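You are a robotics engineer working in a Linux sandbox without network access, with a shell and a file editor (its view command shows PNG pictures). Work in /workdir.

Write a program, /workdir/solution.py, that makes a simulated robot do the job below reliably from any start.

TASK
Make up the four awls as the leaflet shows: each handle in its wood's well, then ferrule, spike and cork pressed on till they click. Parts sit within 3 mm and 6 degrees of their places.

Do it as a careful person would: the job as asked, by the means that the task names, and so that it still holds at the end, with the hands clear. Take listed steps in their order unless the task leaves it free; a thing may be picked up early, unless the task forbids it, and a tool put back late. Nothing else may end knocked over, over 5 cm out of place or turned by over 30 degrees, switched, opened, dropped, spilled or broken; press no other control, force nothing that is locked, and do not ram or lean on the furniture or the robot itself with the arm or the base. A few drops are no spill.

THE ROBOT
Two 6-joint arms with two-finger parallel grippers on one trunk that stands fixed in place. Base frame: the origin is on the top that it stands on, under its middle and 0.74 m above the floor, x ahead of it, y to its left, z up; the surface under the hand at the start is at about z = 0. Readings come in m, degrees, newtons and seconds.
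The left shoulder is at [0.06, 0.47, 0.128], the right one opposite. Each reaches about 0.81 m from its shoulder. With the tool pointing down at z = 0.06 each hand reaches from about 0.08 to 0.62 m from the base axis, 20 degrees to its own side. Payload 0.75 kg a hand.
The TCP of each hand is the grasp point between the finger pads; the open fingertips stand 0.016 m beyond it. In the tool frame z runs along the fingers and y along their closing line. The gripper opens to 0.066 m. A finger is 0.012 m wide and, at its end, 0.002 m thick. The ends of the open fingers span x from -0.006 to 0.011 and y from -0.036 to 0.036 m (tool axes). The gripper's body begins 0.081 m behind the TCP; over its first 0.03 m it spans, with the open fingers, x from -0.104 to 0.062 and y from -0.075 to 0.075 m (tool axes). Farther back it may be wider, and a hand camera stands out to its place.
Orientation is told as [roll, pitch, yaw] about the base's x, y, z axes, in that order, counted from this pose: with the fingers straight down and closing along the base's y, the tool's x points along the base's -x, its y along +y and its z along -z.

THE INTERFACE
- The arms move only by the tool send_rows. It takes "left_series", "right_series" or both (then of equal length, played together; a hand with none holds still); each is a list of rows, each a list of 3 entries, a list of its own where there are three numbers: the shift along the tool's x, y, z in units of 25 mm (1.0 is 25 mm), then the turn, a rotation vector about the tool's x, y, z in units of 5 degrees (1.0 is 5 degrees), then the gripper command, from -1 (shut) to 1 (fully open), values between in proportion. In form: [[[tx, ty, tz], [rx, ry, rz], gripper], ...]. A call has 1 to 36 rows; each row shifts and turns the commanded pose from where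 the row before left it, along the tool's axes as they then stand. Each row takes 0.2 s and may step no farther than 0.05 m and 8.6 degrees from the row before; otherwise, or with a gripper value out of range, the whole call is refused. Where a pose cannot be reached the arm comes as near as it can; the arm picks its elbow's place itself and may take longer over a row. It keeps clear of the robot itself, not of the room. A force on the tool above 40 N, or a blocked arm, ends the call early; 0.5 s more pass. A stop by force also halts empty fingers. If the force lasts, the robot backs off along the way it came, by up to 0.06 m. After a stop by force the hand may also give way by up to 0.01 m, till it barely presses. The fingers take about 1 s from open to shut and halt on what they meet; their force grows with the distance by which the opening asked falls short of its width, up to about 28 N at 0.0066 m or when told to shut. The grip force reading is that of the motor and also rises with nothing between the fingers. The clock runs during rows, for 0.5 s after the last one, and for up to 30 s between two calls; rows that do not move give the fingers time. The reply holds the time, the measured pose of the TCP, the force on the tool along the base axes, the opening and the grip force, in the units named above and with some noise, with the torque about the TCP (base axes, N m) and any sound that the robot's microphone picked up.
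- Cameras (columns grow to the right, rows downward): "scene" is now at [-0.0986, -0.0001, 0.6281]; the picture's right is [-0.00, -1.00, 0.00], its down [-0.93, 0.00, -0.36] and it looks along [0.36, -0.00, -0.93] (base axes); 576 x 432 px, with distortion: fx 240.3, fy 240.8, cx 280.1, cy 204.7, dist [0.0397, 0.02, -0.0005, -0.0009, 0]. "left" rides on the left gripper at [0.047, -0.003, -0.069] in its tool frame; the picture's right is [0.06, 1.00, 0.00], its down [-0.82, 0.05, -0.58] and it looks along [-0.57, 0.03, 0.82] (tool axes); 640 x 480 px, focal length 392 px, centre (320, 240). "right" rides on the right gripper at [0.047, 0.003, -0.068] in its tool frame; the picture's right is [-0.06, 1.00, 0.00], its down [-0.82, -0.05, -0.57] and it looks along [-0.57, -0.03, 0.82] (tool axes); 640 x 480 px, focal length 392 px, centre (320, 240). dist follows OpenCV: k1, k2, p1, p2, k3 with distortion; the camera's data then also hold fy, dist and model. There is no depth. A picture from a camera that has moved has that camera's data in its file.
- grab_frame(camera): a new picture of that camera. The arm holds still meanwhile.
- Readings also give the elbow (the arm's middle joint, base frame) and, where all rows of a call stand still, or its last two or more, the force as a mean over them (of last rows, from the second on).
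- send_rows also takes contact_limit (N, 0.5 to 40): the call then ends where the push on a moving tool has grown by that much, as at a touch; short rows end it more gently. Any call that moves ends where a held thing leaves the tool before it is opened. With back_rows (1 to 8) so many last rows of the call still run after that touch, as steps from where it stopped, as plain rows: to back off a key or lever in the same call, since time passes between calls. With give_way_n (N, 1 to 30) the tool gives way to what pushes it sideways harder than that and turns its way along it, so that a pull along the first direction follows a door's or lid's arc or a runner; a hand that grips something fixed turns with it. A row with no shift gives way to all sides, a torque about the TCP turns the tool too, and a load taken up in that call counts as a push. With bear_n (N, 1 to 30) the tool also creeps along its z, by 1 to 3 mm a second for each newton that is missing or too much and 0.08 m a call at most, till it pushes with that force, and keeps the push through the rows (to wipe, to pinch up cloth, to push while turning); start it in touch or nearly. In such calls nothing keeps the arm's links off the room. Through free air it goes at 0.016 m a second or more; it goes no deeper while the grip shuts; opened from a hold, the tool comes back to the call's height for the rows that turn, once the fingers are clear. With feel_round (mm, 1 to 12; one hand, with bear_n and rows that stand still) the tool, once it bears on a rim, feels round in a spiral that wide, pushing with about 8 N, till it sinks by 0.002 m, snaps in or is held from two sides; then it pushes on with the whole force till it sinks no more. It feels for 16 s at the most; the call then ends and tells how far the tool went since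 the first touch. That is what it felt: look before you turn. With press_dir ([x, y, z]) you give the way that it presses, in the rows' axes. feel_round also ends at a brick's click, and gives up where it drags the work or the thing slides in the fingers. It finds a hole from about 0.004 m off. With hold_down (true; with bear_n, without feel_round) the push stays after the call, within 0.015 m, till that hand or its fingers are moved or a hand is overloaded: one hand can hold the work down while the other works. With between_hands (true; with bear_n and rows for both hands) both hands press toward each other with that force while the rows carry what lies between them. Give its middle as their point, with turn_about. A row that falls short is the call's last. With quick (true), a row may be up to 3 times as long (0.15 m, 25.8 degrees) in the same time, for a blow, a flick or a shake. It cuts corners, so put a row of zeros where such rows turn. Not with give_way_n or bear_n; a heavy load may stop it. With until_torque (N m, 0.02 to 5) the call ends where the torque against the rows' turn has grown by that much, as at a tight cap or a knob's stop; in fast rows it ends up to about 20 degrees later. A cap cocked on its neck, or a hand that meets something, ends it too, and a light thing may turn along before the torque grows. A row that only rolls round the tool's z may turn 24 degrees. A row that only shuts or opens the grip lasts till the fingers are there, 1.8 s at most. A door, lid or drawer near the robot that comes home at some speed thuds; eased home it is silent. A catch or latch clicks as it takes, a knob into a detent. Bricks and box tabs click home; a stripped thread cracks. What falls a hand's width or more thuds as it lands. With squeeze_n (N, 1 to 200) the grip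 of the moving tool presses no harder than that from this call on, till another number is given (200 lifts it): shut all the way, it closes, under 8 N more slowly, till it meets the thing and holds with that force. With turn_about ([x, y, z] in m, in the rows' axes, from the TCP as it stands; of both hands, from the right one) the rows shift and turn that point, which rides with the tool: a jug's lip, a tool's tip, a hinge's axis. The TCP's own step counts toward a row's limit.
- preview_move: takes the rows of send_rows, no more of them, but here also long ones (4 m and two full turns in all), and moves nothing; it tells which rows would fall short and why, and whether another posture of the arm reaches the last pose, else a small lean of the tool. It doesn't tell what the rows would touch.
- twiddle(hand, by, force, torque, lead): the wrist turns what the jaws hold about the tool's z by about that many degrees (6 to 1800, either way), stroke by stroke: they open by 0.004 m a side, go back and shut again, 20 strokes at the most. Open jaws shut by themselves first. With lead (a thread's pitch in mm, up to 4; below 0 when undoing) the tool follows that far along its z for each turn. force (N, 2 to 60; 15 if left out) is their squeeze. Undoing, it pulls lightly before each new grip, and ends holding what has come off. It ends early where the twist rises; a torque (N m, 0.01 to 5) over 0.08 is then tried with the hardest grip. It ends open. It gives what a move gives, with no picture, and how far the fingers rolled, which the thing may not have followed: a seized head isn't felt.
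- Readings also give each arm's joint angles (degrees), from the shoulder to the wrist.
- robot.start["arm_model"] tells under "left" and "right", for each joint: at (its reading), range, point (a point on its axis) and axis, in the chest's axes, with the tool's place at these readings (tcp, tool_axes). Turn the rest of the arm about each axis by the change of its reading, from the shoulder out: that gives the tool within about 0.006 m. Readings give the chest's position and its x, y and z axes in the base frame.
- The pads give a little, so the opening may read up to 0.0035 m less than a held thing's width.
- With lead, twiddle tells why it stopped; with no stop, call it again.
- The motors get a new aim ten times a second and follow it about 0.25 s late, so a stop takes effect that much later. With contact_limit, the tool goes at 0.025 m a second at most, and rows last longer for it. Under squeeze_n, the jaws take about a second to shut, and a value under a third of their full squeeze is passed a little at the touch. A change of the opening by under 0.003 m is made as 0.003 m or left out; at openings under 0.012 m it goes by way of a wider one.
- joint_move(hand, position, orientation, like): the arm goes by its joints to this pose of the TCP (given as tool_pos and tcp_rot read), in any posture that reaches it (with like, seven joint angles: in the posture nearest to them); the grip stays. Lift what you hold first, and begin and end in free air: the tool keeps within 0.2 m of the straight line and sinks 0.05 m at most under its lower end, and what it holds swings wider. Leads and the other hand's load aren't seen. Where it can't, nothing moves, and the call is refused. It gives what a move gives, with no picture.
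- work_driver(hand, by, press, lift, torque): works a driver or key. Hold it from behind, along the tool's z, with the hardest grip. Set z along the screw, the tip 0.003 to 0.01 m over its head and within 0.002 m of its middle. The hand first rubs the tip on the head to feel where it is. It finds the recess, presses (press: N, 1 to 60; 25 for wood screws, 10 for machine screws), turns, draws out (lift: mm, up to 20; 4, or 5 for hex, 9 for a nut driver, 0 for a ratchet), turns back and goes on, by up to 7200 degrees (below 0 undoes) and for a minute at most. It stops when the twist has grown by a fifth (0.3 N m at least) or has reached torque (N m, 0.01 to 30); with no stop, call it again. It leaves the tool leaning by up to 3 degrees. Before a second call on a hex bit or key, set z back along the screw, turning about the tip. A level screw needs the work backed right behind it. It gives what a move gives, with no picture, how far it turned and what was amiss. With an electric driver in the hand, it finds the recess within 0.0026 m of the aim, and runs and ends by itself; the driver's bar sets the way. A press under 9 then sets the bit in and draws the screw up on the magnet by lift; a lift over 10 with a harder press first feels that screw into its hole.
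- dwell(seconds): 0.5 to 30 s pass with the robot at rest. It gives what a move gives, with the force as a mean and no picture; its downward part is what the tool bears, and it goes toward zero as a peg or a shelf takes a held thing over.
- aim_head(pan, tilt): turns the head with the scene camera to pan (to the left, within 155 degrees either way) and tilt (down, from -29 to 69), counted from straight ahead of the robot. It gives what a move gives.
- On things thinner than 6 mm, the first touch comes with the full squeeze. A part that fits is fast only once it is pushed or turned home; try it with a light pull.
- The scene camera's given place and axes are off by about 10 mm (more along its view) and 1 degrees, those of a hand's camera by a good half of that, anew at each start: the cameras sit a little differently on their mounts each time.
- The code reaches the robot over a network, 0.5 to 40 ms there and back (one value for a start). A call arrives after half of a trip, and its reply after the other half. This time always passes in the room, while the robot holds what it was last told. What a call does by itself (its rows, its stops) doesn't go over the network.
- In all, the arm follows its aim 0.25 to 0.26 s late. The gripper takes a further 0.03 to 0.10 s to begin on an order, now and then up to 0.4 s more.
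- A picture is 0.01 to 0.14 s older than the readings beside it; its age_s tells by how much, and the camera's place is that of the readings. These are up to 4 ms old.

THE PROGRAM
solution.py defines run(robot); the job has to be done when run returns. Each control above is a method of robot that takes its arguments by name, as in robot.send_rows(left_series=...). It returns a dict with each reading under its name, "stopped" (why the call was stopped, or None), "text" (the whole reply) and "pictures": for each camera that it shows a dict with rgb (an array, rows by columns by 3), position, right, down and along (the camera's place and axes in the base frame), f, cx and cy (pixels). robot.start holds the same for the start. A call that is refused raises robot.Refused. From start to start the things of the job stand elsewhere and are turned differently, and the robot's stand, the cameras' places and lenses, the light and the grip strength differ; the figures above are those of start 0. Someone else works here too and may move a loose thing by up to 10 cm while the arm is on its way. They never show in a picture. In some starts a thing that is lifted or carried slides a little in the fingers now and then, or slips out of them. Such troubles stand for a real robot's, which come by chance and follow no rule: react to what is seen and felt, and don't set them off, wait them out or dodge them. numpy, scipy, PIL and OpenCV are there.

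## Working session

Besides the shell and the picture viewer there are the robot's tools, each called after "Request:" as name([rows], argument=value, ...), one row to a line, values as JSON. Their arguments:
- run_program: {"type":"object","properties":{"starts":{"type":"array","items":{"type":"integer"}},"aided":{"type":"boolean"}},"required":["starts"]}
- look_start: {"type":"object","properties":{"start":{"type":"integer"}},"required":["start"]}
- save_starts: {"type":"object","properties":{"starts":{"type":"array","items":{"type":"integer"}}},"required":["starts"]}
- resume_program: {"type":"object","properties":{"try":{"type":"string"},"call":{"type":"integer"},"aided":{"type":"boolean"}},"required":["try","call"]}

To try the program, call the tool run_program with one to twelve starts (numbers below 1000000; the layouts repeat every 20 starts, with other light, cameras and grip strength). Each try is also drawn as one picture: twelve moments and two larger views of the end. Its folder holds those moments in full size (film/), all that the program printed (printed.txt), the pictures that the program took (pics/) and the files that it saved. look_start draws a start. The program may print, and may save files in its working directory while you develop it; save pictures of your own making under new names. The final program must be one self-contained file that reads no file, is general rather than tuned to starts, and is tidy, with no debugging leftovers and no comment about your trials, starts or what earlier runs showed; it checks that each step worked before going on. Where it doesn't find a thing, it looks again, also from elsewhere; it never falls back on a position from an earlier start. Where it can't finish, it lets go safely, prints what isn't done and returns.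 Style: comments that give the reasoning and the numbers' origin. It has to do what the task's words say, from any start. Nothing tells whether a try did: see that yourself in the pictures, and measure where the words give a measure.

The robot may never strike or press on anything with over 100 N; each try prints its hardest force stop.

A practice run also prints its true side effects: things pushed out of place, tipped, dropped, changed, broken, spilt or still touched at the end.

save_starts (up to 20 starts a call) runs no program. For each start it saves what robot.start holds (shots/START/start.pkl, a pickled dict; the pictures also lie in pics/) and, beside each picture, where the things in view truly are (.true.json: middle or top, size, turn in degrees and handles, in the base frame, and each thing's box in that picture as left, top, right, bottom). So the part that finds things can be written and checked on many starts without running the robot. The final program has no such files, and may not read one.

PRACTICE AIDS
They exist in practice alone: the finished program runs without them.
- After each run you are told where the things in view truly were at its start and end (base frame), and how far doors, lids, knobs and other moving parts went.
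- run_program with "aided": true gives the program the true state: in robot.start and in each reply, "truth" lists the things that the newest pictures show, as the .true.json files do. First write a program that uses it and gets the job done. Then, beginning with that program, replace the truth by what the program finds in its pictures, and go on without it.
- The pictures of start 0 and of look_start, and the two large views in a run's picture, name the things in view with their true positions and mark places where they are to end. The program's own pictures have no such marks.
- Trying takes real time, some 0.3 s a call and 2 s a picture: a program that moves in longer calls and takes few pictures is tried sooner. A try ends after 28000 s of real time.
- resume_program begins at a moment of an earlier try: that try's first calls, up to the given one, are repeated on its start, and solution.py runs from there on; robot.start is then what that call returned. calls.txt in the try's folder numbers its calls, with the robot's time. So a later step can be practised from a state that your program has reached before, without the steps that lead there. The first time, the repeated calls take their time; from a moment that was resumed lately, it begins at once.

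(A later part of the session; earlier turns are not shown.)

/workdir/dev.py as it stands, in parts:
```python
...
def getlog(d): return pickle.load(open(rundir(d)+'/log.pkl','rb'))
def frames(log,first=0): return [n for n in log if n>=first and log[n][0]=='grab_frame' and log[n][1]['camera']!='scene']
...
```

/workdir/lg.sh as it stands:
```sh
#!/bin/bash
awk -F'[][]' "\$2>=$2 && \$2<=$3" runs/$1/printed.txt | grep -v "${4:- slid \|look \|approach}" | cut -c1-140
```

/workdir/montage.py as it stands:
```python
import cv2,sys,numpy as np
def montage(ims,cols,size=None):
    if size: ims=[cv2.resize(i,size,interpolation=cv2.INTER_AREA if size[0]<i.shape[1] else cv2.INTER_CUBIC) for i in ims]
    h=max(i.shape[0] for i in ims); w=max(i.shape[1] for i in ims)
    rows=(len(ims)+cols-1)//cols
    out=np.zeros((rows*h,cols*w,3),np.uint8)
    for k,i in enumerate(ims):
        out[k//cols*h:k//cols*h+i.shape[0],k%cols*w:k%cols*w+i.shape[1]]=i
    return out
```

Request:
run_program(starts=[40,41,42,43,44,45,46,47,48,49,50,51], aided=true)

```text
start 40: the program ran to its end; ended at 1736 s after 896 calls; force stops 0; side effects: none; picture: runs/041_start40/film.png
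truly, at the start (base frame, m): blackwood handle middle [0.153, 0.104, 0.04], turned 146.0 degrees; boxwood handle middle [0.339, 0.286, 0.04], turned 69.0 degrees; padauk handle middle [0.1, 0.201, 0.04], turned -155.0 degrees; purpleheart handle middle [0.224, 0.299, 0.04], turned 80.0 degrees; brass ferrule middle [0.456, 0.331, 0.007], turned -29.0 degrees; steel spike middle [0.394, -0.154, 0.052], turned 87.0 degrees; cork guard middle [0.25, -0.162, 0.008], turned -45.0 degrees; brass ferrule middle [0.187, 0.167, 0.007], turned -120.0 degrees; steel spike middle [0.392, -0.194, 0.052], turned 87.0 degrees; cork guard middle [0.386, -0.344, 0.008], turned 2.0 degrees; brass ferrule middle [0.223, 0.214, 0.007], turned -41.0 degrees; steel spike middle [0.391, -0.234, 0.052], turned 87.0 degrees; cork guard middle [0.088, -0.09, 0.008], turned -7.0 degrees; brass ferrule middle [0.253, -0.239, 0.007], turned 32.0 degrees; steel spike middle [0.389, -0.274, 0.052], turned 87.0 degrees; cork guard middle [0.187, 0.014, 0.008], turned 167.0 degrees
truly, at the end (base frame, m): blackwood handle middle [0.318, 0.136, 0.05], turned -148.0 degrees; boxwood handle middle [0.318, 0.072, 0.05], turned -12.0 degrees; padauk handle middle [0.318, 0.008, 0.05], turned -82.0 degrees; purpleheart handle middle [0.318, -0.056, 0.05], turned 65.0 degrees; brass ferrule middle [0.318, 0.072, 0.083], turned 155.0 degrees; steel spike middle [0.318, 0.136, 0.112], turned -162.0 degrees; cork guard middle [0.318, 0.072, 0.153], turned -60.0 degrees; brass ferrule middle [0.318, 0.008, 0.083], turned -111.0 degrees; steel spike middle [0.318, 0.072, 0.112], turned -165.0 degrees; cork guard middle [0.318, 0.008, 0.153], turned -140.0 degrees; brass ferrule middle [0.318, 0.136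, 0.083], turned -21.0 degrees; steel spike middle [0.318, 0.008, 0.112], turned 174.0 degrees; cork guard middle [0.318, -0.055, 0.153], turned -39.0 degrees; brass ferrule middle [0.318, -0.056, 0.083], turned 45.0 degrees; steel spike middle [0.318, -0.055, 0.112], turned -174.0 degrees; cork guard middle [0.318, 0.136, 0.153], turned 97.0 degrees

start 41: the program ran to its end; ended at 1712 s after 906 calls; force stops 0; side effects: none; picture: runs/041_start41/film.png
truly, at the start (base frame, m): blackwood handle middle [0.303, 0.178, 0.04], turned 8.0 degrees; boxwood handle middle [0.272, 0.427, 0.04], turned 12.0 degrees; padauk handle middle [0.345, 0.424, 0.04], turned -37.0 degrees; purpleheart handle middle [0.249, 0.162, 0.04], turned -71.0 degrees; brass ferrule middle [0.198, 0.368, 0.007], turned 109.0 degrees; steel spike middle [0.504, -0.147, 0.052], turned 105.0 degrees; cork guard middle [0.179, -0.186, 0.008], turned 81.0 degrees; brass ferrule middle [0.21, 0.243, 0.007], turned -88.0 degrees; steel spike middle [0.515, -0.186, 0.052], turned 105.0 degrees; cork guard middle [0.233, -0.265, 0.008], turned -30.0 degrees; brass ferrule middle [0.407, 0.339, 0.007], turned -90.0 degrees; steel spike middle [0.525, -0.224, 0.052], turned 105.0 degrees; cork guard middle [0.35, -0.106, 0.008], turned -110.0 degrees; brass ferrule middle [0.177, 0.284, 0.007], turned -147.0 degrees; steel spike middle [0.536, -0.263, 0.052], turned 105.0 degrees; cork guard middle [0.274, -0.109, 0.008], turned -7.0 degrees
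truly, at the end (base frame, m): blackwood handle middle [0.368, 0.186, 0.05], turned 10.0 degrees; boxwood handle middle [0.368, 0.122, 0.05], turned -23.0 degrees; padauk handle middle [0.368, 0.058, 0.05], turned -85.0 degrees; purpleheart handle middle [0.368, -0.006, 0.05], turned -59.0 degrees; brass ferrule middle [0.368, 0.122, 0.083], turned 93.0 degrees; cork guard middle [0.368, 0.122, 0.153], turned -108.0 degrees; brass ferrule middle [0.368, -0.006, 0.083], turned -31.0 degrees; steel spike middle [0.368, 0.186, 0.112], turned 178.0 degrees; cork guard middle [0.368, 0.186, 0.153], turned -105.0 degrees; brass ferrule middle [0.368, 0.058, 0.083], turned -127.0 degrees; cork guard middle [0.368, -0.006, 0.153], turned -171.0 degrees; brass ferrule middle [0.368, 0.186, 0.083], turned -142.0 degrees; steel spike middle [0.368, 0.122, 0.112], turned 114.0 degrees; cork guard middle [0.368, 0.058, 0.153], turned -87.0 degrees; star knob middle [0.33, -0.52, 0.012], turned 90.0 degrees; maple segment middle [0.25, -0.625, 0.011], turned -88.0 degrees

start 42: the program ran to its end; ended at 2092 s after 1062 calls; force stops 0; side effects: none; picture: runs/041_start42/film.png
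truly, at the start (base frame, m): blackwood handle middle [0.162, 0.32, 0.04], turned -168.0 degrees; boxwood handle middle [0.313, 0.064, 0.04], turned -12.0 degrees; padauk handle middle [0.095, 0.012, 0.04], turned -90.0 degrees; purpleheart handle middle [0.002, 0.2, 0.04], turned -27.0 degrees; brass ferrule middle [0.282, -0.105, 0.007], turned -31.0 degrees; steel spike middle [0.311, -0.225, 0.052], turned 91.0 degrees; cork guard middle [0.32, 0.008, 0.008], turned 112.0 degrees; brass ferrule middle [0.271, 0.216, 0.007], turned -88.0 degrees; steel spike middle [0.312, -0.265, 0.052], turned 91.0 degrees; cork guard middle [0.218, -0.412, 0.008], turned 157.0 degrees; brass ferrule middle [0.09, -0.072, 0.007], turned 120.0 degrees; steel spike middle [0.312, -0.305, 0.052], turned 91.0 degrees; cork guard middle [0.302, -0.167, 0.008], turned -133.0 degrees; brass ferrule middle [0.176, 0.173, 0.007], turned -180.0 degrees; steel spike middle [0.313, -0.345, 0.052], turned 91.0 degrees; cork guard middle [0.238, -0.191, 0.008], turned 171.0 degrees
truly, at the end (base frame, m): blackwood handle middle [0.218, 0.086, 0.05], turned -142.0 degrees; boxwood handle middle [0.218, 0.022, 0.05], turned -4.0 degrees; padauk handle middle [0.218, -0.042, 0.05], turned -61.0 degrees; purpleheart handle middle [0.218, -0.106, 0.05], turned 20.0 degrees; brass ferrule middle [0.218, -0.106, 0.083], turned -133.0 degrees; steel spike middle [0.218, -0.042, 0.112], turned 74.0 degrees; cork guard middle [0.218, 0.086, 0.153], turned 168.0 degrees; brass ferrule middle [0.218, 0.086, 0.083], turned -162.0 degrees; steel spike middle [0.218, 0.022, 0.112], turned 104.0 degrees; cork guard middle [0.218, -0.106, 0.153], turned -53.0 degrees; brass ferrule middle [0.218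, -0.042, 0.083], turned 71.0 degrees; steel spike middle [0.218, 0.086, 0.112], turned 144.0 degrees; cork guard middle [0.218, 0.022, 0.153], turned -28.0 degrees; brass ferrule middle [0.218, 0.022, 0.083], turned -174.0 degrees; steel spike middle [0.218, -0.106, 0.112], turned -176.0 degrees; cork guard middle [0.218, -0.042, 0.153], turned -20.0 degrees

start 43: the program ran to its end; ended at 1897 s after 987 calls; force stops 0; side effects: none; picture: runs/041_start43/film.png
truly, at the start (base frame, m): blackwood handle middle [0.253, 0.304, 0.04], turned -85.0 degrees; boxwood handle middle [0.362, 0.345, 0.04], turned 106.0 degrees; padauk handle middle [0.276, 0.431, 0.04], turned 152.0 degrees; purpleheart handle middle [0.335, 0.027, 0.04], turned -20.0 degrees; brass ferrule middle [0.337, 0.184, 0.007], turned -117.0 degrees; steel spike middle [0.375, -0.125, 0.052], turned 77.0 degrees; cork guard middle [0.238, -0.122, 0.008], turned -145.0 degrees; brass ferrule middle [0.333, 0.425, 0.007], turned 161.0 degrees; steel spike middle [0.366, -0.164, 0.052], turned 77.0 degrees; cork guard middle [0.129, 0.092, 0.008], turned -71.0 degrees; brass ferrule middle [0.147, -0.017, 0.007], turned 58.0 degrees; steel spike middle [0.357, -0.203, 0.052], turned 77.0 degrees; cork guard middle [0.371, -0.066, 0.008], turned -143.0 degrees; brass ferrule middle [0.028, 0.229, 0.007], turned 56.0 degrees; steel spike middle [0.348, -0.242, 0.052], turned 77.0 degrees; cork guard middle [0.179, -0.277, 0.008], turned -81.0 degrees
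truly, at the end (base frame, m): blackwood handle middle [0.268, 0.186, 0.05], turned -83.0 degrees; boxwood handle middle [0.268, 0.122, 0.05], turned 94.0 degrees; padauk handle middle [0.268, 0.058, 0.05], turned 111.0 degrees; purpleheart handle middle [0.268, -0.006, 0.05], turned -31.0 degrees; brass ferrule middle [0.268, 0.122, 0.083], turned -2.0 degrees; steel spike middle [0.268, 0.186, 0.112], turned 49.0 degrees; cork guard middle [0.268, 0.058, 0.153], turned -41.0 degrees; brass ferrule middle [0.268, 0.058, 0.083], turned -30.0 degrees; steel spike middle [0.268, 0.058, 0.112], turned -127.0 degrees; cork guard middle [0.268, 0.122, 0.153], turned 25.0 degrees; brass ferrule middle [0.268, -0.006, 0.083], turned -21.0 degrees; steel spike middle [0.268, -0.006, 0.112], turned 145.0 degrees; cork guard middle [0.268, -0.006, 0.153], turned -38.0 degrees; brass ferrule middle [0.268, 0.186, 0.083], turned 133.0 degrees; steel spike middle [0.268, 0.122, 0.112], turned 80.0 degrees; cork guard middle [0.268, 0.186, 0.153], turned -88.0 degrees

start 44: the program ran to its end; ended at 2083 s after 1058 calls; force stops 1, the hardest at 40 N; side effects: none; picture: runs/041_start44/film.png
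truly, at the start (base frame, m): blackwood handle middle [0.371, 0.37, 0.04], turned 41.0 degrees; boxwood handle middle [0.172, 0.138, 0.04], turned 85.0 degrees; padauk handle middle [0.015, 0.144, 0.04], turned -132.0 degrees; purpleheart handle middle [0.295, 0.307, 0.04], turned 160.0 degrees; brass ferrule middle [0.377, 0.074, 0.007], turned 132.0 degrees; steel spike middle [0.227, -0.166, 0.052], turned 83.0 degrees; cork guard middle [0.039, -0.21, 0.008], turned -43.0 degrees; brass ferrule middle [0.178, -0.029, 0.007], turned -111.0 degrees; steel spike middle [0.222, -0.205, 0.052], turned 83.0 degrees; cork guard middle [0.282, -0.123, 0.008], turned 177.0 degrees; brass ferrule middle [0.311, 0.367, 0.007], turned -20.0 degrees; steel spike middle [0.217, -0.245, 0.052], turned 83.0 degrees; cork guard middle [0.383, 0.121, 0.008], turned 107.0 degrees; brass ferrule middle [0.134, 0.286, 0.007], turned 88.0 degrees; steel spike middle [0.212, -0.285, 0.052], turned 83.0 degrees; cork guard middle [0.349, -0.043, 0.008], turned 133.0 degrees
truly, at the end (base frame, m): blackwood handle middle [0.268, 0.186, 0.05], turned -15.0 degrees; boxwood handle middle [0.268, 0.122, 0.05], turned 101.0 degrees; padauk handle middle [0.268, 0.058, 0.05], turned -116.0 degrees; purpleheart handle middle [0.268, -0.006, 0.05], turned -144.0 degrees; brass ferrule middle [0.268, 0.058, 0.083], turned 161.0 degrees; steel spike middle [0.268, 0.186, 0.112], turned 129.0 degrees; cork guard middle [0.268, -0.006, 0.153], turned -5.0 degrees; brass ferrule middle [0.268, -0.006, 0.083], turned 142.0 degrees; steel spike middle [0.268, 0.058, 0.112], turned 168.0 degrees; cork guard middle [0.268, 0.122, 0.153], turned -30.0 degrees; brass ferrule middle [0.268,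 0.186, 0.083], turned -49.0 degrees; steel spike middle [0.268, -0.006, 0.112], turned 79.0 degrees; cork guard middle [0.383, 0.121, 0.008], turned 107.0 degrees; brass ferrule middle [0.268, 0.122, 0.083], turned -2.0 degrees; steel spike middle [0.268, 0.122, 0.112], turned 51.0 degrees; cork guard middle [0.268, 0.058, 0.153], turned 7.0 degrees

start 45: the program ran to its end; ended at 1800 s after 946 calls; force stops 0; side effects: none; picture: runs/041_start45/film.png
truly, at the start (base frame, m): blackwood handle middle [0.188, 0.273, 0.04], turned -124.0 degrees; boxwood handle middle [0.231, 0.01, 0.04], turned -136.0 degrees; padauk handle middle [0.447, 0.432, 0.04], turned 145.0 degrees; purpleheart handle middle [0.393, 0.292, 0.04], turned -149.0 degrees; brass ferrule middle [0.464, 0.245, 0.007], turned 140.0 degrees; steel spike middle [0.417, -0.28, 0.052], turned 92.0 degrees; cork guard middle [0.11, -0.152, 0.008], turned -109.0 degrees; brass ferrule middle [0.363, 0.224, 0.007], turned -56.0 degrees; steel spike middle [0.419, -0.32, 0.052], turned 92.0 degrees; cork guard middle [0.482, -0.086, 0.008], turned -27.0 degrees; brass ferrule middle [0.278, 0.126, 0.007], turned -18.0 degrees; steel spike middle [0.42, -0.36, 0.052], turned 92.0 degrees; cork guard middle [0.315, -0.2, 0.008], turned 135.0 degrees; brass ferrule middle [0.438, 0.03, 0.007], turned 92.0 degrees; steel spike middle [0.422, -0.4, 0.052], turned 92.0 degrees; cork guard middle [0.262, -0.257, 0.008], turned 74.0 degrees
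truly, at the end (base frame, m): blackwood handle middle [0.368, 0.086, 0.05], turned -173.0 degrees; boxwood handle middle [0.368, 0.022, 0.05], turned -124.0 degrees; padauk handle middle [0.368, -0.042, 0.05], turned 91.0 degrees; purpleheart handle middle [0.368, -0.106, 0.05], turned -146.0 degrees; brass ferrule middle [0.368, -0.042, 0.083], turned 109.0 degrees; steel spike middle [0.368, -0.042, 0.112], turned 111.0 degrees; cork guard middle [0.368, 0.022, 0.153], turned -159.0 degrees; brass ferrule middle [0.368, 0.086, 0.083], turned 5.0 degrees; steel spike middle [0.368, 0.022, 0.112], turned 101.0 degrees; cork guard middle [0.368, 0.086, 0.153], turned 44.0 degrees; brass ferrule middle [0.368, 0.022, 0.083], turned -37.0 degrees; steel spike middle [0.368, 0.086, 0.112], turned 104.0 degrees; cork guard middle [0.368, -0.042, 0.153], turned -97.0 degrees; brass ferrule middle [0.368, -0.106, 0.083], turned 155.0 degrees; steel spike middle [0.368, -0.106, 0.112], turned 120.0 degrees; cork guard middle [0.368, -0.106, 0.153], turned -46.0 degrees

start 46: the program ran to its end; ended at 2134 s after 1111 calls; force stops 2, the hardest at 41 N; side effects: none; picture: runs/041_start46/film.png
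truly, at the start (base frame, m): blackwood handle middle [0.443, 0.298, 0.04], turned 68.0 degrees; boxwood handle middle [0.36, -0.116, 0.04], turned 103.0 degrees; padauk handle middle [0.085, 0.029, 0.04], turned 83.0 degrees; purpleheart handle middle [0.164, 0.342, 0.04], turned 113.0 degrees; brass ferrule middle [0.182, 0.234, 0.007], turned 158.0 degrees; steel spike middle [0.211, -0.251, 0.052], turned 69.0 degrees; cork guard middle [0.31, 0.034, 0.008], turned 71.0 degrees; brass ferrule middle [0.118, 0.193, 0.007], turned -156.0 degrees; steel spike middle [0.197, -0.288, 0.052], turned 69.0 degrees; cork guard middle [0.174, -0.091, 0.008], turned -62.0 degrees; brass ferrule middle [0.181, 0.167, 0.007], turned 115.0 degrees; steel spike middle [0.183, -0.326, 0.052], turned 69.0 degrees; cork guard middle [0.141, -0.136, 0.008], turned -108.0 degrees; brass ferrule middle [0.351, 0.117, 0.007], turned 46.0 degrees; steel spike middle [0.169, -0.363, 0.052], turned 69.0 degrees; cork guard middle [0.349, -0.174, 0.008], turned -73.0 degrees
truly, at the end (base frame, m): blackwood handle middle [0.268, 0.086, 0.05], turned -31.0 degrees; boxwood handle middle [0.268, 0.022, 0.05], turned 95.0 degrees; padauk handle middle [0.268, -0.042, 0.05], turned 121.0 degrees; purpleheart handle middle [0.268, -0.106, 0.05], turned -112.0 degrees; brass ferrule middle [0.268, 0.022, 0.083], turned 155.0 degrees; steel spike middle [0.268, -0.106, 0.112], turned -125.0 degrees; cork guard middle [0.268, 0.086, 0.153], turned 98.0 degrees; brass ferrule middle [0.268, 0.086, 0.083], turned -83.0 degrees; steel spike middle [0.268, 0.086, 0.112], turned -149.0 degrees; cork guard middle [0.268, 0.022, 0.153], turned -40.0 degrees; brass ferrule middle [0.268, -0.106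, 0.083], turned -45.0 degrees; steel spike middle [0.268, 0.022, 0.112], turned 84.0 degrees; cork guard middle [0.268, -0.042, 0.153], turned -27.0 degrees; brass ferrule middle [0.268, -0.042, 0.083], turned 121.0 degrees; steel spike middle [0.268, -0.042, 0.112], turned 74.0 degrees; cork guard middle [0.268, -0.106, 0.153], turned -97.0 degrees

start 47: the program ran to its end; ended at 1588 s after 853 calls; force stops 0; side effects: none; picture: runs/041_start47/film.png
truly, at the start (base frame, m): blackwood handle middle [0.106, 0.21, 0.04], turned 97.0 degrees; boxwood handle middle [0.233, 0.41, 0.04], turned -36.0 degrees; padauk handle middle [0.358, 0.32, 0.04], turned -109.0 degrees; purpleheart handle middle [0.258, 0.346, 0.04], turned 37.0 degrees; brass ferrule middle [0.182, 0.078, 0.007], turned -108.0 degrees; steel spike middle [0.371, -0.07, 0.052], turned 65.0 degrees; cork guard middle [0.325, -0.313, 0.008], turned 98.0 degrees; brass ferrule middle [0.053, 0.21, 0.007], turned 64.0 degrees; steel spike middle [0.354, -0.106, 0.052], turned 65.0 degrees; cork guard middle [0.282, -0.25, 0.008], turned 30.0 degrees; brass ferrule middle [0.049, 0.064, 0.007], turned 168.0 degrees; steel spike middle [0.337, -0.143, 0.052], turned 65.0 degrees; cork guard middle [0.332, -0.001, 0.008], turned -39.0 degrees; brass ferrule middle [0.391, 0.17, 0.007], turned 4.0 degrees; steel spike middle [0.32, -0.179, 0.052], turned 65.0 degrees; cork guard middle [0.35, -0.242, 0.008], turned -141.0 degrees
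truly, at the end (base frame, m): blackwood handle middle [0.268, 0.236, 0.05], turned 169.0 degrees; boxwood handle middle [0.268, 0.172, 0.05], turned 97.0 degrees; padauk handle middle [0.268, 0.108, 0.05], turned -141.0 degrees; purpleheart handle middle [0.268, 0.044, 0.05], turned 6.0 degrees; brass ferrule middle [0.268, 0.236, 0.083], turned 21.0 degrees; steel spike middle [0.268, 0.236, 0.112], turned 90.0 degrees; cork guard middle [0.268, 0.108, 0.153], turned 81.0 degrees; brass ferrule middle [0.268, 0.172, 0.083], turned 9.0 degrees; steel spike middle [0.268, 0.172, 0.112], turned 111.0 degrees; cork guard middle [0.268, 0.172, 0.153], turned -82.0 degrees; brass ferrule middle [0.268, 0.044, 0.083], turned -146.0 degrees; steel spike middle [0.268, 0.044, 0.112], turned 89.0 degrees; cork guard middle [0.268, 0.044, 0.153], turned -67.0 degrees; brass ferrule middle [0.268, 0.108, 0.083], turned -60.0 degrees; steel spike middle [0.268, 0.108, 0.112], turned 88.0 degrees; cork guard middle [0.268, 0.236, 0.153], turned 42.0 degrees

start 48: the program ran to its end; ended at 1675 s after 885 calls; force stops 0; side effects: none; picture: runs/041_start48/film.png
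truly, at the start (base frame, m): blackwood handle middle [0.212, 0.452, 0.04], turned -88.0 degrees; boxwood handle middle [0.216, 0.185, 0.04], turned 17.0 degrees; padauk handle middle [0.365, 0.143, 0.04], turned 136.0 degrees; purpleheart handle middle [0.311, 0.299, 0.04], turned -81.0 degrees; brass ferrule middle [0.395, 0.067, 0.007], turned 81.0 degrees; steel spike middle [0.384, -0.151, 0.052], turned 110.0 degrees; cork guard middle [0.433, 0.194, 0.008], turned -150.0 degrees; brass ferrule middle [0.051, 0.201, 0.007], turned 23.0 degrees; steel spike middle [0.398, -0.189, 0.052], turned 110.0 degrees; cork guard middle [0.317, -0.094, 0.008], turned 123.0 degrees; brass ferrule middle [0.122, 0.061, 0.007], turned 142.0 degrees; steel spike middle [0.411, -0.226, 0.052], turned 110.0 degrees; cork guard middle [0.19, -0.363, 0.008], turned -10.0 degrees; brass ferrule middle [0.234, 0.132, 0.007], turned -63.0 degrees; steel spike middle [0.424, -0.264, 0.052], turned 110.0 degrees; cork guard middle [0.438, 0.049, 0.008], turned 57.0 degrees
truly, at the end (base frame, m): blackwood handle middle [0.318, 0.186, 0.05], turned -124.0 degrees; boxwood handle middle [0.318, 0.122, 0.05], turned 23.0 degrees; padauk handle middle [0.318, 0.058, 0.05], turned 72.0 degrees; purpleheart handle middle [0.318, -0.006, 0.05], turned -114.0 degrees; brass ferrule middle [0.318, 0.122, 0.083], turned -29.0 degrees; steel spike middle [0.318, 0.186, 0.112], turned 159.0 degrees; cork guard middle [0.318, 0.186, 0.153], turned 38.0 degrees; brass ferrule middle [0.318, 0.186, 0.083], turned 20.0 degrees; steel spike middle [0.318, -0.006, 0.112], turned -160.0 degrees; cork guard middle [0.318, 0.058, 0.153], turned -89.0 degrees; brass ferrule middle [0.318, -0.006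, 0.083], turned -121.0 degrees; steel spike middle [0.318, 0.058, 0.112], turned 102.0 degrees; cork guard middle [0.318, 0.122, 0.153], turned -68.0 degrees; brass ferrule middle [0.318, 0.058, 0.083], turned -98.0 degrees; steel spike middle [0.318, 0.122, 0.112], turned 111.0 degrees; cork guard middle [0.318, -0.006, 0.153], turned 130.0 degrees

start 49: the program ran to its end; ended at 940 s after 542 calls; force stops 0; side effects: awl padauk is still touched; picture: runs/041_start49/film.png
truly, at the start (base frame, m): blackwood handle middle [0.402, 0.29, 0.04], turned -149.0 degrees; boxwood handle middle [0.153, 0.329, 0.04], turned -172.0 degrees; padauk handle middle [0.245, 0.329, 0.04], turned -123.0 degrees; purpleheart handle middle [0.46, 0.075, 0.04], turned -101.0 degrees; brass ferrule middle [0.46, 0.393, 0.007], turned 6.0 degrees; steel spike middle [0.458, -0.167, 0.052], turned 63.0 degrees; cork guard middle [0.124, -0.199, 0.008], turned 99.0 degrees; brass ferrule middle [0.152, 0.07, 0.007], turned -75.0 degrees; steel spike middle [0.44, -0.203, 0.052], turned 63.0 degrees; cork guard middle [0.559, -0.313, 0.008], turned -30.0 degrees; brass ferrule middle [0.18, 0.114, 0.007], turned 125.0 degrees; steel spike middle [0.422, -0.239, 0.052], turned 63.0 degrees; cork guard middle [0.225, -0.096, 0.008], turned 14.0 degrees; brass ferrule middle [0.436, 0.236, 0.007], turned 69.0 degrees; steel spike middle [0.404, -0.274, 0.052], turned 63.0 degrees; cork guard middle [0.493, -0.009, 0.008], turned 118.0 degrees
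truly, at the end (base frame, m): boxwood handle middle [0.368, 0.122, 0.05], turned -164.0 degrees; padauk handle middle [0.267, 0.036, 0.188], turned -20.0 degrees; purpleheart handle middle [0.368, -0.006, 0.05], turned -114.0 degrees; brass ferrule middle [0.46, 0.393, 0.007], turned 6.0 degrees; steel spike middle [0.458, -0.167, 0.052], turned 63.0 degrees; cork guard middle [0.124, -0.199, 0.008], turned 99.0 degrees; brass ferrule middle [0.152, 0.07, 0.007], turned -75.0 degrees; steel spike middle [0.44, -0.203, 0.052], turned 63.0 degrees; cork guard middle [0.559, -0.313, 0.008], turned -30.0 degrees; brass ferrule middle [0.18, 0.114, 0.007], turned 125.0 degrees; steel spike middle [0.422, -0.239, 0.052], turned 63.0 degrees; cork guard middle [0.225, -0.096, 0.008], turned 14.0 degrees; steel spike middle [0.404, -0.274, 0.052], turned 63.0 degrees; cork guard middle [0.493, -0.009, 0.008], turned 118.0 degrees; star knob middle [0.33, -0.52, 0.012], turned 90.0 degrees; maple segment middle [0.25, -0.625, 0.011], turned -88.0 degrees

start 50: the program ran to its end; ended at 1983 s after 1006 calls; force stops 0; side effects: none; picture: runs/041_start50/film.png
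truly, at the start (base frame, m): blackwood handle middle [0.211, 0.146, 0.04], turned -34.0 degrees; boxwood handle middle [0.349, 0.279, 0.04], turned 2.0 degrees; padauk handle middle [0.212, 0.236, 0.04], turned -86.0 degrees; purpleheart handle middle [0.19, 0.412, 0.04], turned 92.0 degrees; brass ferrule middle [0.381, 0.053, 0.007], turned -94.0 degrees; steel spike middle [0.235, -0.174, 0.052], turned 108.0 degrees; cork guard middle [0.259, -0.041, 0.008], turned -180.0 degrees; brass ferrule middle [0.401, 0.175, 0.007], turned -52.0 degrees; steel spike middle [0.247, -0.212, 0.052], turned 108.0 degrees; cork guard middle [0.42, -0.106, 0.008], turned 21.0 degrees; brass ferrule middle [0.458, 0.383, 0.007], turned 103.0 degrees; steel spike middle [0.259, -0.25, 0.052], turned 108.0 degrees; cork guard middle [0.207, 0.076, 0.008], turned 114.0 degrees; brass ferrule middle [0.367, -0.169, 0.007], turned -86.0 degrees; steel spike middle [0.271, -0.289, 0.052], turned 108.0 degrees; cork guard middle [0.34, -0.34, 0.008], turned -162.0 degrees
truly, at the end (base frame, m): blackwood handle middle [0.318, 0.186, 0.05], turned 140.0 degrees; boxwood handle middle [0.318, 0.122, 0.05], turned -8.0 degrees; padauk handle middle [0.318, 0.058, 0.05], turned -88.0 degrees; purpleheart handle middle [0.318, -0.006, 0.05], turned -61.0 degrees; brass ferrule middle [0.318, 0.058, 0.083], turned 30.0 degrees; cork guard middle [0.318, 0.186, 0.153], turned 39.0 degrees; brass ferrule middle [0.318, 0.122, 0.083], turned 45.0 degrees; steel spike middle [0.318, 0.186, 0.112], turned 111.0 degrees; cork guard middle [0.318, 0.122, 0.153], turned -65.0 degrees; brass ferrule middle [0.318, 0.186, 0.083], turned 70.0 degrees; steel spike middle [0.318, 0.058, 0.112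], turned 134.0 degrees; cork guard middle [0.318, 0.058, 0.153], turned 13.0 degrees; brass ferrule middle [0.318, -0.006, 0.083], turned 13.0 degrees; steel spike middle [0.318, 0.122, 0.112], turned 95.0 degrees; cork guard middle [0.318, -0.006, 0.153], turned -2.0 degrees; star knob middle [0.28, -0.52, 0.012], turned 90.0 degrees

start 51: the program ran to its end; ended at 1691 s after 882 calls; force stops 0; side effects: none; picture: runs/041_start51/film.png
truly, at the start (base frame, m): blackwood handle middle [0.282, 0.265, 0.04], turned 5.0 degrees; boxwood handle middle [0.442, 0.331, 0.04], turned 98.0 degrees; padauk handle middle [0.189, 0.314, 0.04], turned 84.0 degrees; purpleheart handle middle [0.473, 0.15, 0.04], turned 1.0 degrees; brass ferrule middle [0.277, 0.132, 0.007], turned -159.0 degrees; steel spike middle [0.439, -0.165, 0.052], turned 75.0 degrees; cork guard middle [0.19, 0.069, 0.008], turned -79.0 degrees; brass ferrule middle [0.281, 0.06, 0.007], turned -95.0 degrees; steel spike middle [0.429, -0.204, 0.052], turned 75.0 degrees; cork guard middle [0.351, -0.332, 0.008], turned 118.0 degrees; brass ferrule middle [0.266, 0.441, 0.007], turned 170.0 degrees; steel spike middle [0.418, -0.243, 0.052], turned 75.0 degrees; cork guard middle [0.418, -0.095, 0.008], turned 71.0 degrees; brass ferrule middle [0.44, 0.053, 0.007], turned 105.0 degrees; steel spike middle [0.408, -0.282, 0.052], turned 75.0 degrees; cork guard middle [0.246, -0.021, 0.008], turned 107.0 degrees
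truly, at the end (base frame, m): blackwood handle middle [0.368, 0.186, 0.05], turned 74.0 degrees; boxwood handle middle [0.368, 0.122, 0.05], turned 73.0 degrees; padauk handle middle [0.368, 0.058, 0.05], turned 87.0 degrees; purpleheart handle middle [0.368, -0.006, 0.05], turned -24.0 degrees; brass ferrule middle [0.368, 0.186, 0.083], turned -175.0 degrees; steel spike middle [0.368, -0.006, 0.112], turned 102.0 degrees; cork guard middle [0.368, -0.006, 0.153], turned -54.0 degrees; brass ferrule middle [0.368, 0.058, 0.083], turned -129.0 degrees; cork guard middle [0.368, 0.058, 0.153], turned -159.0 degrees; brass ferrule middle [0.368, 0.122, 0.083], turned 65.0 degrees; steel spike middle [0.368, 0.122, 0.112], turned 60.0 degrees; cork guard middle [0.368, 0.186, 0.153], turned 48.0 degrees; brass ferrule middle [0.368, -0.006, 0.083], turned 160.0 degrees; steel spike middle [0.368, 0.186, 0.112], turned 65.0 degrees; cork guard middle [0.368, 0.122, 0.153], turned -65.0 degrees; star knob middle [0.33, -0.52, 0.012], turned 90.0 degrees
```

```bash
cd /workdir && for s in 40 41 42 43 44 45 46 47 48 49 50 51; do echo "== $s"; grep -h "DROPPED\|SETBACK\|Traceback\|Not done\|All four\|no click" runs/041_start$s/printed.txt | grep -v "on purpose" | cut -c1-110 | awk '{k=$0; sub(/^\[[0-9]+\] /,"",k); if(k==p){c++} else {if(c)print "   (x" c+1 ")"; c=0; print}; p=k} END{if(c)print "   (x" c+1 ")"}'; done
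```

```text
== 40
[82] DROPPED handle [332.0 291.3  73.5]
[260] DROPPED ferrule [186.2 172.9  34.4]
[366] SETBACK the ferrule was not seen
[435] DROPPED spike [ 384.4 -277.3   88.6]
[703] DROPPED cork [ 386.7 -344.3   41.8]
All four awls are made up.
== 41
[173] DROPPED handle [237.2 176.5  77.9]
[238] SETBACK the ferrule was not seen
[254] DROPPED ferrule [183.5 229.0  38.2]
[465] DROPPED spike [ 504.7 -143.0   70.7]
[691] DROPPED cork [ 179.9 -184.0   34.9]
All four awls are made up.
== 42
[94] DROPPED handle [150.3 330.4  79.0]
[229] DROPPED ferrule [260.9 223.8  45.3]
[440] DROPPED cork [311.9  14.8  30.7]
[498] DROPPED spike [ 305.5 -348.9   93.0]
[648] SETBACK the fingers missed the spike
   (x6)
[984] SETBACK there was no free path
All four awls are made up.
== 43
[118] DROPPED handle [264.6 432.9  78.0]
[245] SETBACK the handle was not seen
[289] DROPPED ferrule [320.0 425.8  43.8]
[449] SETBACK the ferrule was not seen
[608] DROPPED spike [ 349.1 -207.2   76.4]
[718] DROPPED cork [130.0  91.2  35.6]
All four awls are made up.
== 44
[85] DROPPED handle [281.5 313.5  79.4]
[299] DROPPED ferrule [127.4 296.1  43.7]
[468] DROPPED cork [340.0 -36.7  30.4]
[609] DROPPED spike [ 214.3 -250.2   93.2]
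[728] SETBACK an awl did not stand upright
[838] SETBACK the cork did not click
[874] SETBACK an awl did not stand upright
   (x2)
[994] SETBACK the cork was out of reach
   (x20)
Not done: the cork of the blackwood awl
== 45
[96] DROPPED handle [189.3 279.5  79.8]
[232] DROPPED ferrule [362.4 229.3  38.2]
[468] DROPPED spike [ 420.2 -405.8   88.5]
[764] SETBACK an awl did not stand upright
[869] DROPPED cork [219.7 -55.8  44.9]
All four awls are made up.
== 46
[121] DROPPED handle [436.0 302.4  66.9]
[256] DROPPED ferrule [174.8 176.3  40.2]
[494] SETBACK the ferrule did not click
   (x2)
[648] DROPPED spike [ 207.5 -247.5   94.7]
[844] DROPPED cork [329.1  77.6  36.3]
All four awls are made up.
== 47
[90] DROPPED handle [217.6 414.3  86.1]
[274] DROPPED ferrule [394.2 173.7  34.5]
[614] DROPPED cork [ 324.3 -313.5   49.0]
All four awls are made up.
== 48
[120] DROPPED handle [359.6 149.2  65.9]
[269] DROPPED ferrule [399.1  69.8  25.5]
[455] DROPPED cork [437.5  53.4  25.9]
[604] DROPPED spike [ 394.3 -186.9   74.6]
All four awls are made up.
== 49
[96] DROPPED handle [237.3 335.2  78.0]
[286] SETBACK the handle would not go in
[293] SETBACK the handle slid in the fingers
[317] SETBACK the handle did not come to rest in its place
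   (x15)
[503] SETBACK there was no place within reach for the handle
   (x13)
Traceback (most recent call last):
== 50
[115] DROPPED handle [203.5 157.4  75.5]
[209] SETBACK the handle was not where it had been
[303] DROPPED ferrule [ 359.7 -168.7   37.7]
[470] DROPPED spike [ 235.7 -169.8   64.5]
[721] DROPPED cork [ 322.3 -128.1   42.4]
All four awls are made up.
== 51
[113] DROPPED handle [280.7 268.2  72.8]
[221] DROPPED ferrule [259.3 441.5  50.5]
[435] DROPPED spike [ 439.0 -170.6   79.4]
[740] DROPPED cork [244.4  -9.7  39.1]
All four awls are made up.
```

```bash
cd /workdir && ./lg.sh 041_start49 96 335 'slid \|look\|felt\|trim\|vacancy\|costs' | grep -n "" | awk -F'[][]' '$2<=112 || $2>=190' | cut -d: -f2- | cut -c1-130 | head -120
```

```text
[96] DROPPED handle [237.3 335.2  78.0]
[99] SETBACK dropped on purpose
[100] forget handle [236.8 335.1 118.6]
[106] new handle PADAUK [171.0 375.7  14.6] -10.00 [  0.9   0.8   1.0 204.0   0.8]
[106] plan handle [153.9 328.1  42.7] left 0.00 0 to [366.9 119.3]
[109] see handle 0.97
[109] approach handle True [-0.4  0.3  0.0  0.0  0.0  0.0]
[111] see handle 0.97
[111] approach handle False [0.1 0.3 0.0 0.0 0.0 0.0]
[191] see handle 0.95
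[191] approach handle True [-0.1  0.4 -0.0 -0.0  0.0  0.1]
[193] see handle 0.86
[193] approach handle False [ 0.4  0.3 -0.0 -0.0  0.0  0.0]
[195] pinch 32.40
[199] plan handle [257.0 327.1  14.6] left 7.12 -95 to [366.4  55.3]
[202] see handle 0.96
[202] approach handle True [-0.2  0.6 -0.0 -0.0  0.0  0.2]
[204] see handle 0.96
[204] approach handle False [-0.1  0.4  0.0  0.0 -0.0 -0.0]
[206] grip handle 11.30
[209] held 0.91 [ 2.1 -0.2 -1.1  0.2  0.5  0.8]
[209] stop False [176.6 -53.2  22.1] [ 0.3  1.0 -0.2] 7.06 q [-70.9  39.2  79.6  -5.3  57.4  37.0]
[212] held 0.91 [ 0.4 -2.0 -1.1  0.6 -0.0  0.7]
[214] held 0.93 [ 0.4 -2.0 -1.2  0.7 -0.1  0.7]
[221] plan handle [187.5 -12.5  14.6] left 3.54 -55 to [366.4  55.3]
[224] see handle 0.94
[224] approach handle True [-2.2  2.5 -0.0 -0.1 -0.4 -2.3]
[226] see handle 0.94
[226] approach handle False [ 0.3  1.3 -0.0 -0.0 -0.0 -0.1]
[228] grip handle 11.50
[231] held searched 1.00 0.83
[231] held 1.00 [-1.0 -2.8 -2.5  1.1 -0.4 -0.1]
[231] stop True [366.4  55.3  10.0] [0.0 0.0 1.0] 2.47 q [-69.5  32.4  93.8  69.4  48.4  72.5]
[235] held searched 0.91 0.81
[235] held 0.91 [ 2.5  0.2 -2.0  0.3 -1.1 -0.0]
[237] held 0.75 [-0.5  1.3 -1.8  1.1  1.3 -0.0]
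[237] line up [ 4.1 -1.2  1.5] axis [ 2.6 -0.9]
[239] held searched 0.60 0.72
[239] held 0.72 [-4.5  2.9  2.9  1.6  1.7 -0.0]
[239] line up [ 4.2 -1.5 -3.3] axis [ 0.7 -0.6]
[241] held searched 0.58 0.77
[241] held 0.77 [-3.8  2.3 -0.3  1.8  3.2 -0.1]
[244] dipped 0 0.00 [ 0.1 -1.9  3.2] [-0.2, 1.4, 1.6]
[245] held searched 0.52 0.67
[245] held 0.67 [-4.4  3.8  0.3  2.7  3.4 -0.2]
[245] dipped seen [-4.3  1.8  3.8] 4.00
[247] held searched 0.50 0.53
[247] held 0.50 [0.0 0.0 0.0 0.0 0.0 0.0]
[247] line up [ 0.6 -0.0  0.8] axis [ 3.5 -5.9]
[249] held searched 0.48 0.56
[249] held 0.48 [0.0 0.0 0.0 0.0 0.0 0.0]
[249] line up [-0.1 -0.4 -0.0] axis [0.2 0.3]
[252] dipped 0 -1.20 [-0.2 -1.6  2.2] [0.2, 1.0, 2.7]
[253] held searched 0.49 0.57
[253] held 0.49 [0.0 0.0 0.0 0.0 0.0 0.0]
[253] dipped seen [-1.7 -1.5  2.2] 4.00
[255] held searched 0.55 0.58
[255] held 0.55 [ 1.3 -0.3  0.0 -0.1 -0.8  0.0]
[255] line up [ 0.8 -0.8  1.0] axis [0.3 0.9]
[258] dipped 1.50 -1.11 [-0.0 -1.8  2.1] [0.3, 0.5, 1.3]
[259] held searched 0.60 0.59
[259] held 0.60 [ 0.7  0.2  0.2  0.2 -0.5  0.0]
[259] dipped seen [-0.3 -1.5  2.7] 4.00
[261] held searched 0.48 0.61
[261] held 0.61 [-3.9  2.9  0.4  1.8  3.5 -0.4]
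[261] line up [ 5.5 -3.3  1.4] axis [ 4.6 -0.8]
[263] held searched 0.41 0.58
[263] held 0.58 [ 16.7  -6.1   4.1  -4.2 -14.6   2.2]
[263] line up [-15.7   5.5  -2.5] axis [-14.0   4.2]
[265] held searched 0.53 0.77
[265] held 0.77 [-4.1  1.9 -0.4  1.2  3.5 -0.3]
[268] dipped -1.50 -1.20 [-0.1 -0.9  5.2] [-0.1, -0.3, 1.2]
[269] held 0.71 [-0.9  1.7 -0.1  1.3  0.8 -0.1]
[269] dipped seen [-3.5  1.9  5.2] 4.00
[271] held searched 0.67 0.64
[271] held 0.67 [-0.7  2.4  0.1  1.7  0.6 -0.1]
[271] line up [ 3.0 -1.0 -0.4] axis [ 3.0 -3.2]
[273] held searched 0.63 0.51
[273] held 0.63 [ 0.4  0.3 -0.1  0.2 -0.2  0.0]
[273] line up [-0.2  0.6  0.4] axis [-0.7  1.5]
[276] dipped 3 -1.20 [ 0.1 -1.9  4.3] [-0.3, -1.2, 2.5]
[277] held 0.71 [ 0.6  1.0  0.1  0.7 -0.5  0.0]
[277] dipped seen [ 2.1 -1.8  4.6] 4.00
[279] held searched 0.67 0.59
[279] held 0.67 [-0.3 -0.0 -0.1  0.1  0.4 -0.0]
[279] line up [-0.2  2.6  0.5] axis [-0.5  2.1]
[281] held searched 0.68 0.57
[281] held 0.68 [-0.4  1.0 -0.1  0.8  0.5 -0.0]
[281] line up [ 1.3 -0.3  0.7] axis [ 0.3 -0.5]
[284] dipped -3 -1.20 [-0.2 -1.2  3.8] [1.7, 0.1, 2.3]
[285] held searched 0.60 0.58
[285] held 0.60 [-0.6  3.4  0.6  1.6  0.5 -0.2]
[285] dipped seen [-4.4  2.9  4.5] 4.00
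[286] SETBACK the handle would not go in
[290] stop True [366.4  55.3  10.0] [0.0 0.0 1.0] 4.63 q [-72.3  52.1  62.6  55.3  84.6  58.4]
[293] held searched 0.42 0.58
[293] held 0.58 [11.1  3.9  3.5  3.4 -9.2  0.9]
[297] stop True [366.4  55.3  10.0] [0.0 0.0 1.0] 3.52 q [-35.7  55.3  50.8 -46.5  91.9 -69.9]
[301] held searched 0.65 0.62
[301] held 0.65 [-1.4  0.7  0.1  0.4  1.1  0.1]
[303] held searched 0.47 0.67
[303] held 0.67 [ 0.5  3.0  0.5  2.1 -0.2  0.0]
[303] line up [-1.6 -1.6 -2.3] axis [-1.3 -1.5]
[305] held searched 0.60 0.67
[305] held 0.60 [-0.0  0.2  0.4  0.1  0.3 -0.0]
[305] line up [ 0.6  0.7 -0.3] axis [0.2 0.3]
[311] dipped 0 0.00 [ 0.8 -0.5 -6.3] [2.1, -3.4, -0.8]
[312] held 0.80 [-1.0  0.7 -0.2  0.6  0.7  0.0]
[312] dipped seen [ 0.0  0.3 -6.8] 4.00
[313] lowered [ 0.3 -1.3  8.9] [4.7, -1.7, 5.5]
[317] SETBACK the handle did not come to rest in its place
[321] stop False [150.0   0.0   0.0] [0.0 0.0 1.0] 35.84 q [-59.1  45.0  72.4 -50.2  80.5 -62.5]
[324] held searched 0.59 0.60
[324] held 0.59 [-1.2  0.8 -0.3  0.7  0.8  0.0]
[326] held 0.77 [-1.4  2.1 -0.1  1.6  1.0  0.0]
[330] SETBACK the handle did not come to rest in its place
[334] stop False [212.5  37.5   0.0] [0.0 0.0 1.0] 35.84 q [-50.8  28.3 101.2 -65.7  51.1 -67.3]
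```

```bash
cd /workdir && cat pv.py; cat > /tmp/a.py <<'E'
from dev import *
log=getlog('041_start49')
for n in frames(log,220):
    if n>330: break
    for t in log[n][2].get('truth') or []:
        if 'padauk' in t['name']: print(n,np.array(t['centre'])*1e3,t['tilt'],np.array(t['foot_top_z'])*1e3, end=' | ')
E
./py /tmp/a.py; ./py pv.py 041_start49 226 231 237 241 249 312
```

```text
import sys,glob,cv2,numpy as np
from montage import *
run=sys.argv[1]; ims=[]; have=sorted(int(f[-8:-4]) for f in glob.glob('/workdir/runs/%s/o[0-9]*.png'%run))
for n in sys.argv[2:]:
    k=max(h for h in have if h<=int(n)); im=cv2.imread('/workdir/runs/%s/o%04d.png'%(run,k)); cv2.putText(im,'[%d]'%k,(5,20),0,0.6,(0,0,255),2); ims.append(im)
cv2.imwrite('v/m.png',montage(ims,min(3 if len(ims)>4 else 2,len(ims))))
224 [184.00 -14.00  15.00] 100 [-16.00  45.00] | 226 [184.00 -14.00  15.00] 100 [-16.00  45.00] | 231 [190.00   9.00  62.00] 99 [32.00 91.00] | 235 [360.00  58.00 122.00] 0 [ 82.00 162.00] | 237 [368.00  56.00  76.00] 0 [ 36.00 116.00] | 239 [371.00  55.00  76.00] 3 [ 35.00 117.00] | 241 [374.00  54.00  72.00] 4 [ 31.00 113.00] | 245 [377.00  49.00  72.00] 5 [ 31.00 114.00] | 247 [380.00  46.00  73.00] 6 [ 31.00 115.00] | 249 [379.00  50.00  75.00] 12 [ 32.00 118.00] | 253 [377.00  49.00  72.00] 11 [ 30.00 115.00] | 255 [377.00  51.00  74.00] 11 [ 31.00 117.00] | 259 [378.00  49.00  73.00] 11 [ 30.00 115.00] | 261 [377.00  51.00  73.00] 11 [ 31.00 116.00] | 263 [379.00  49.00  74.00] 15 [ 30.00 118.00] | 265 [372.00  53.00  72.00] 5 [ 30.00 114.00] | 269 [373.00  51.00  72.00] 5 [ 31.00 114.00] | 271 [374.00  49.00  72.00] 4 [ 31.00 114.00] | 273 [374.00  52.00  73.00] 8 [ 30.00 115.00] | 277 [375.00  49.00  72.00] 8 [ 30.00 115.00] | 279 [375.00  50.00  72.00] 9 [ 30.00 115.00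] | 281 [374.00  51.00  72.00] 7 [ 30.00 114.00] | 285 [373.00  51.00  72.00] 9 [ 29.00 114.00] | 293 [369.00  53.00 116.00] 9 [ 73.00 159.00] | 301 [371.00  62.00 111.00] 6 [ 69.00 153.00] | 303 [367.00  59.00  71.00] 7 [ 28.00 113.00] | 305 [366.00  58.00  68.00] 5 [ 27.00 110.00] | 312 [367.00  56.00  57.00] 4 [15.00 99.00] | 324 [158.00   4.00  79.00] 4 [ 38.00 121.00] | 326 [151.00   0.00  41.00] 3 [-1.00 82.00] | 
```

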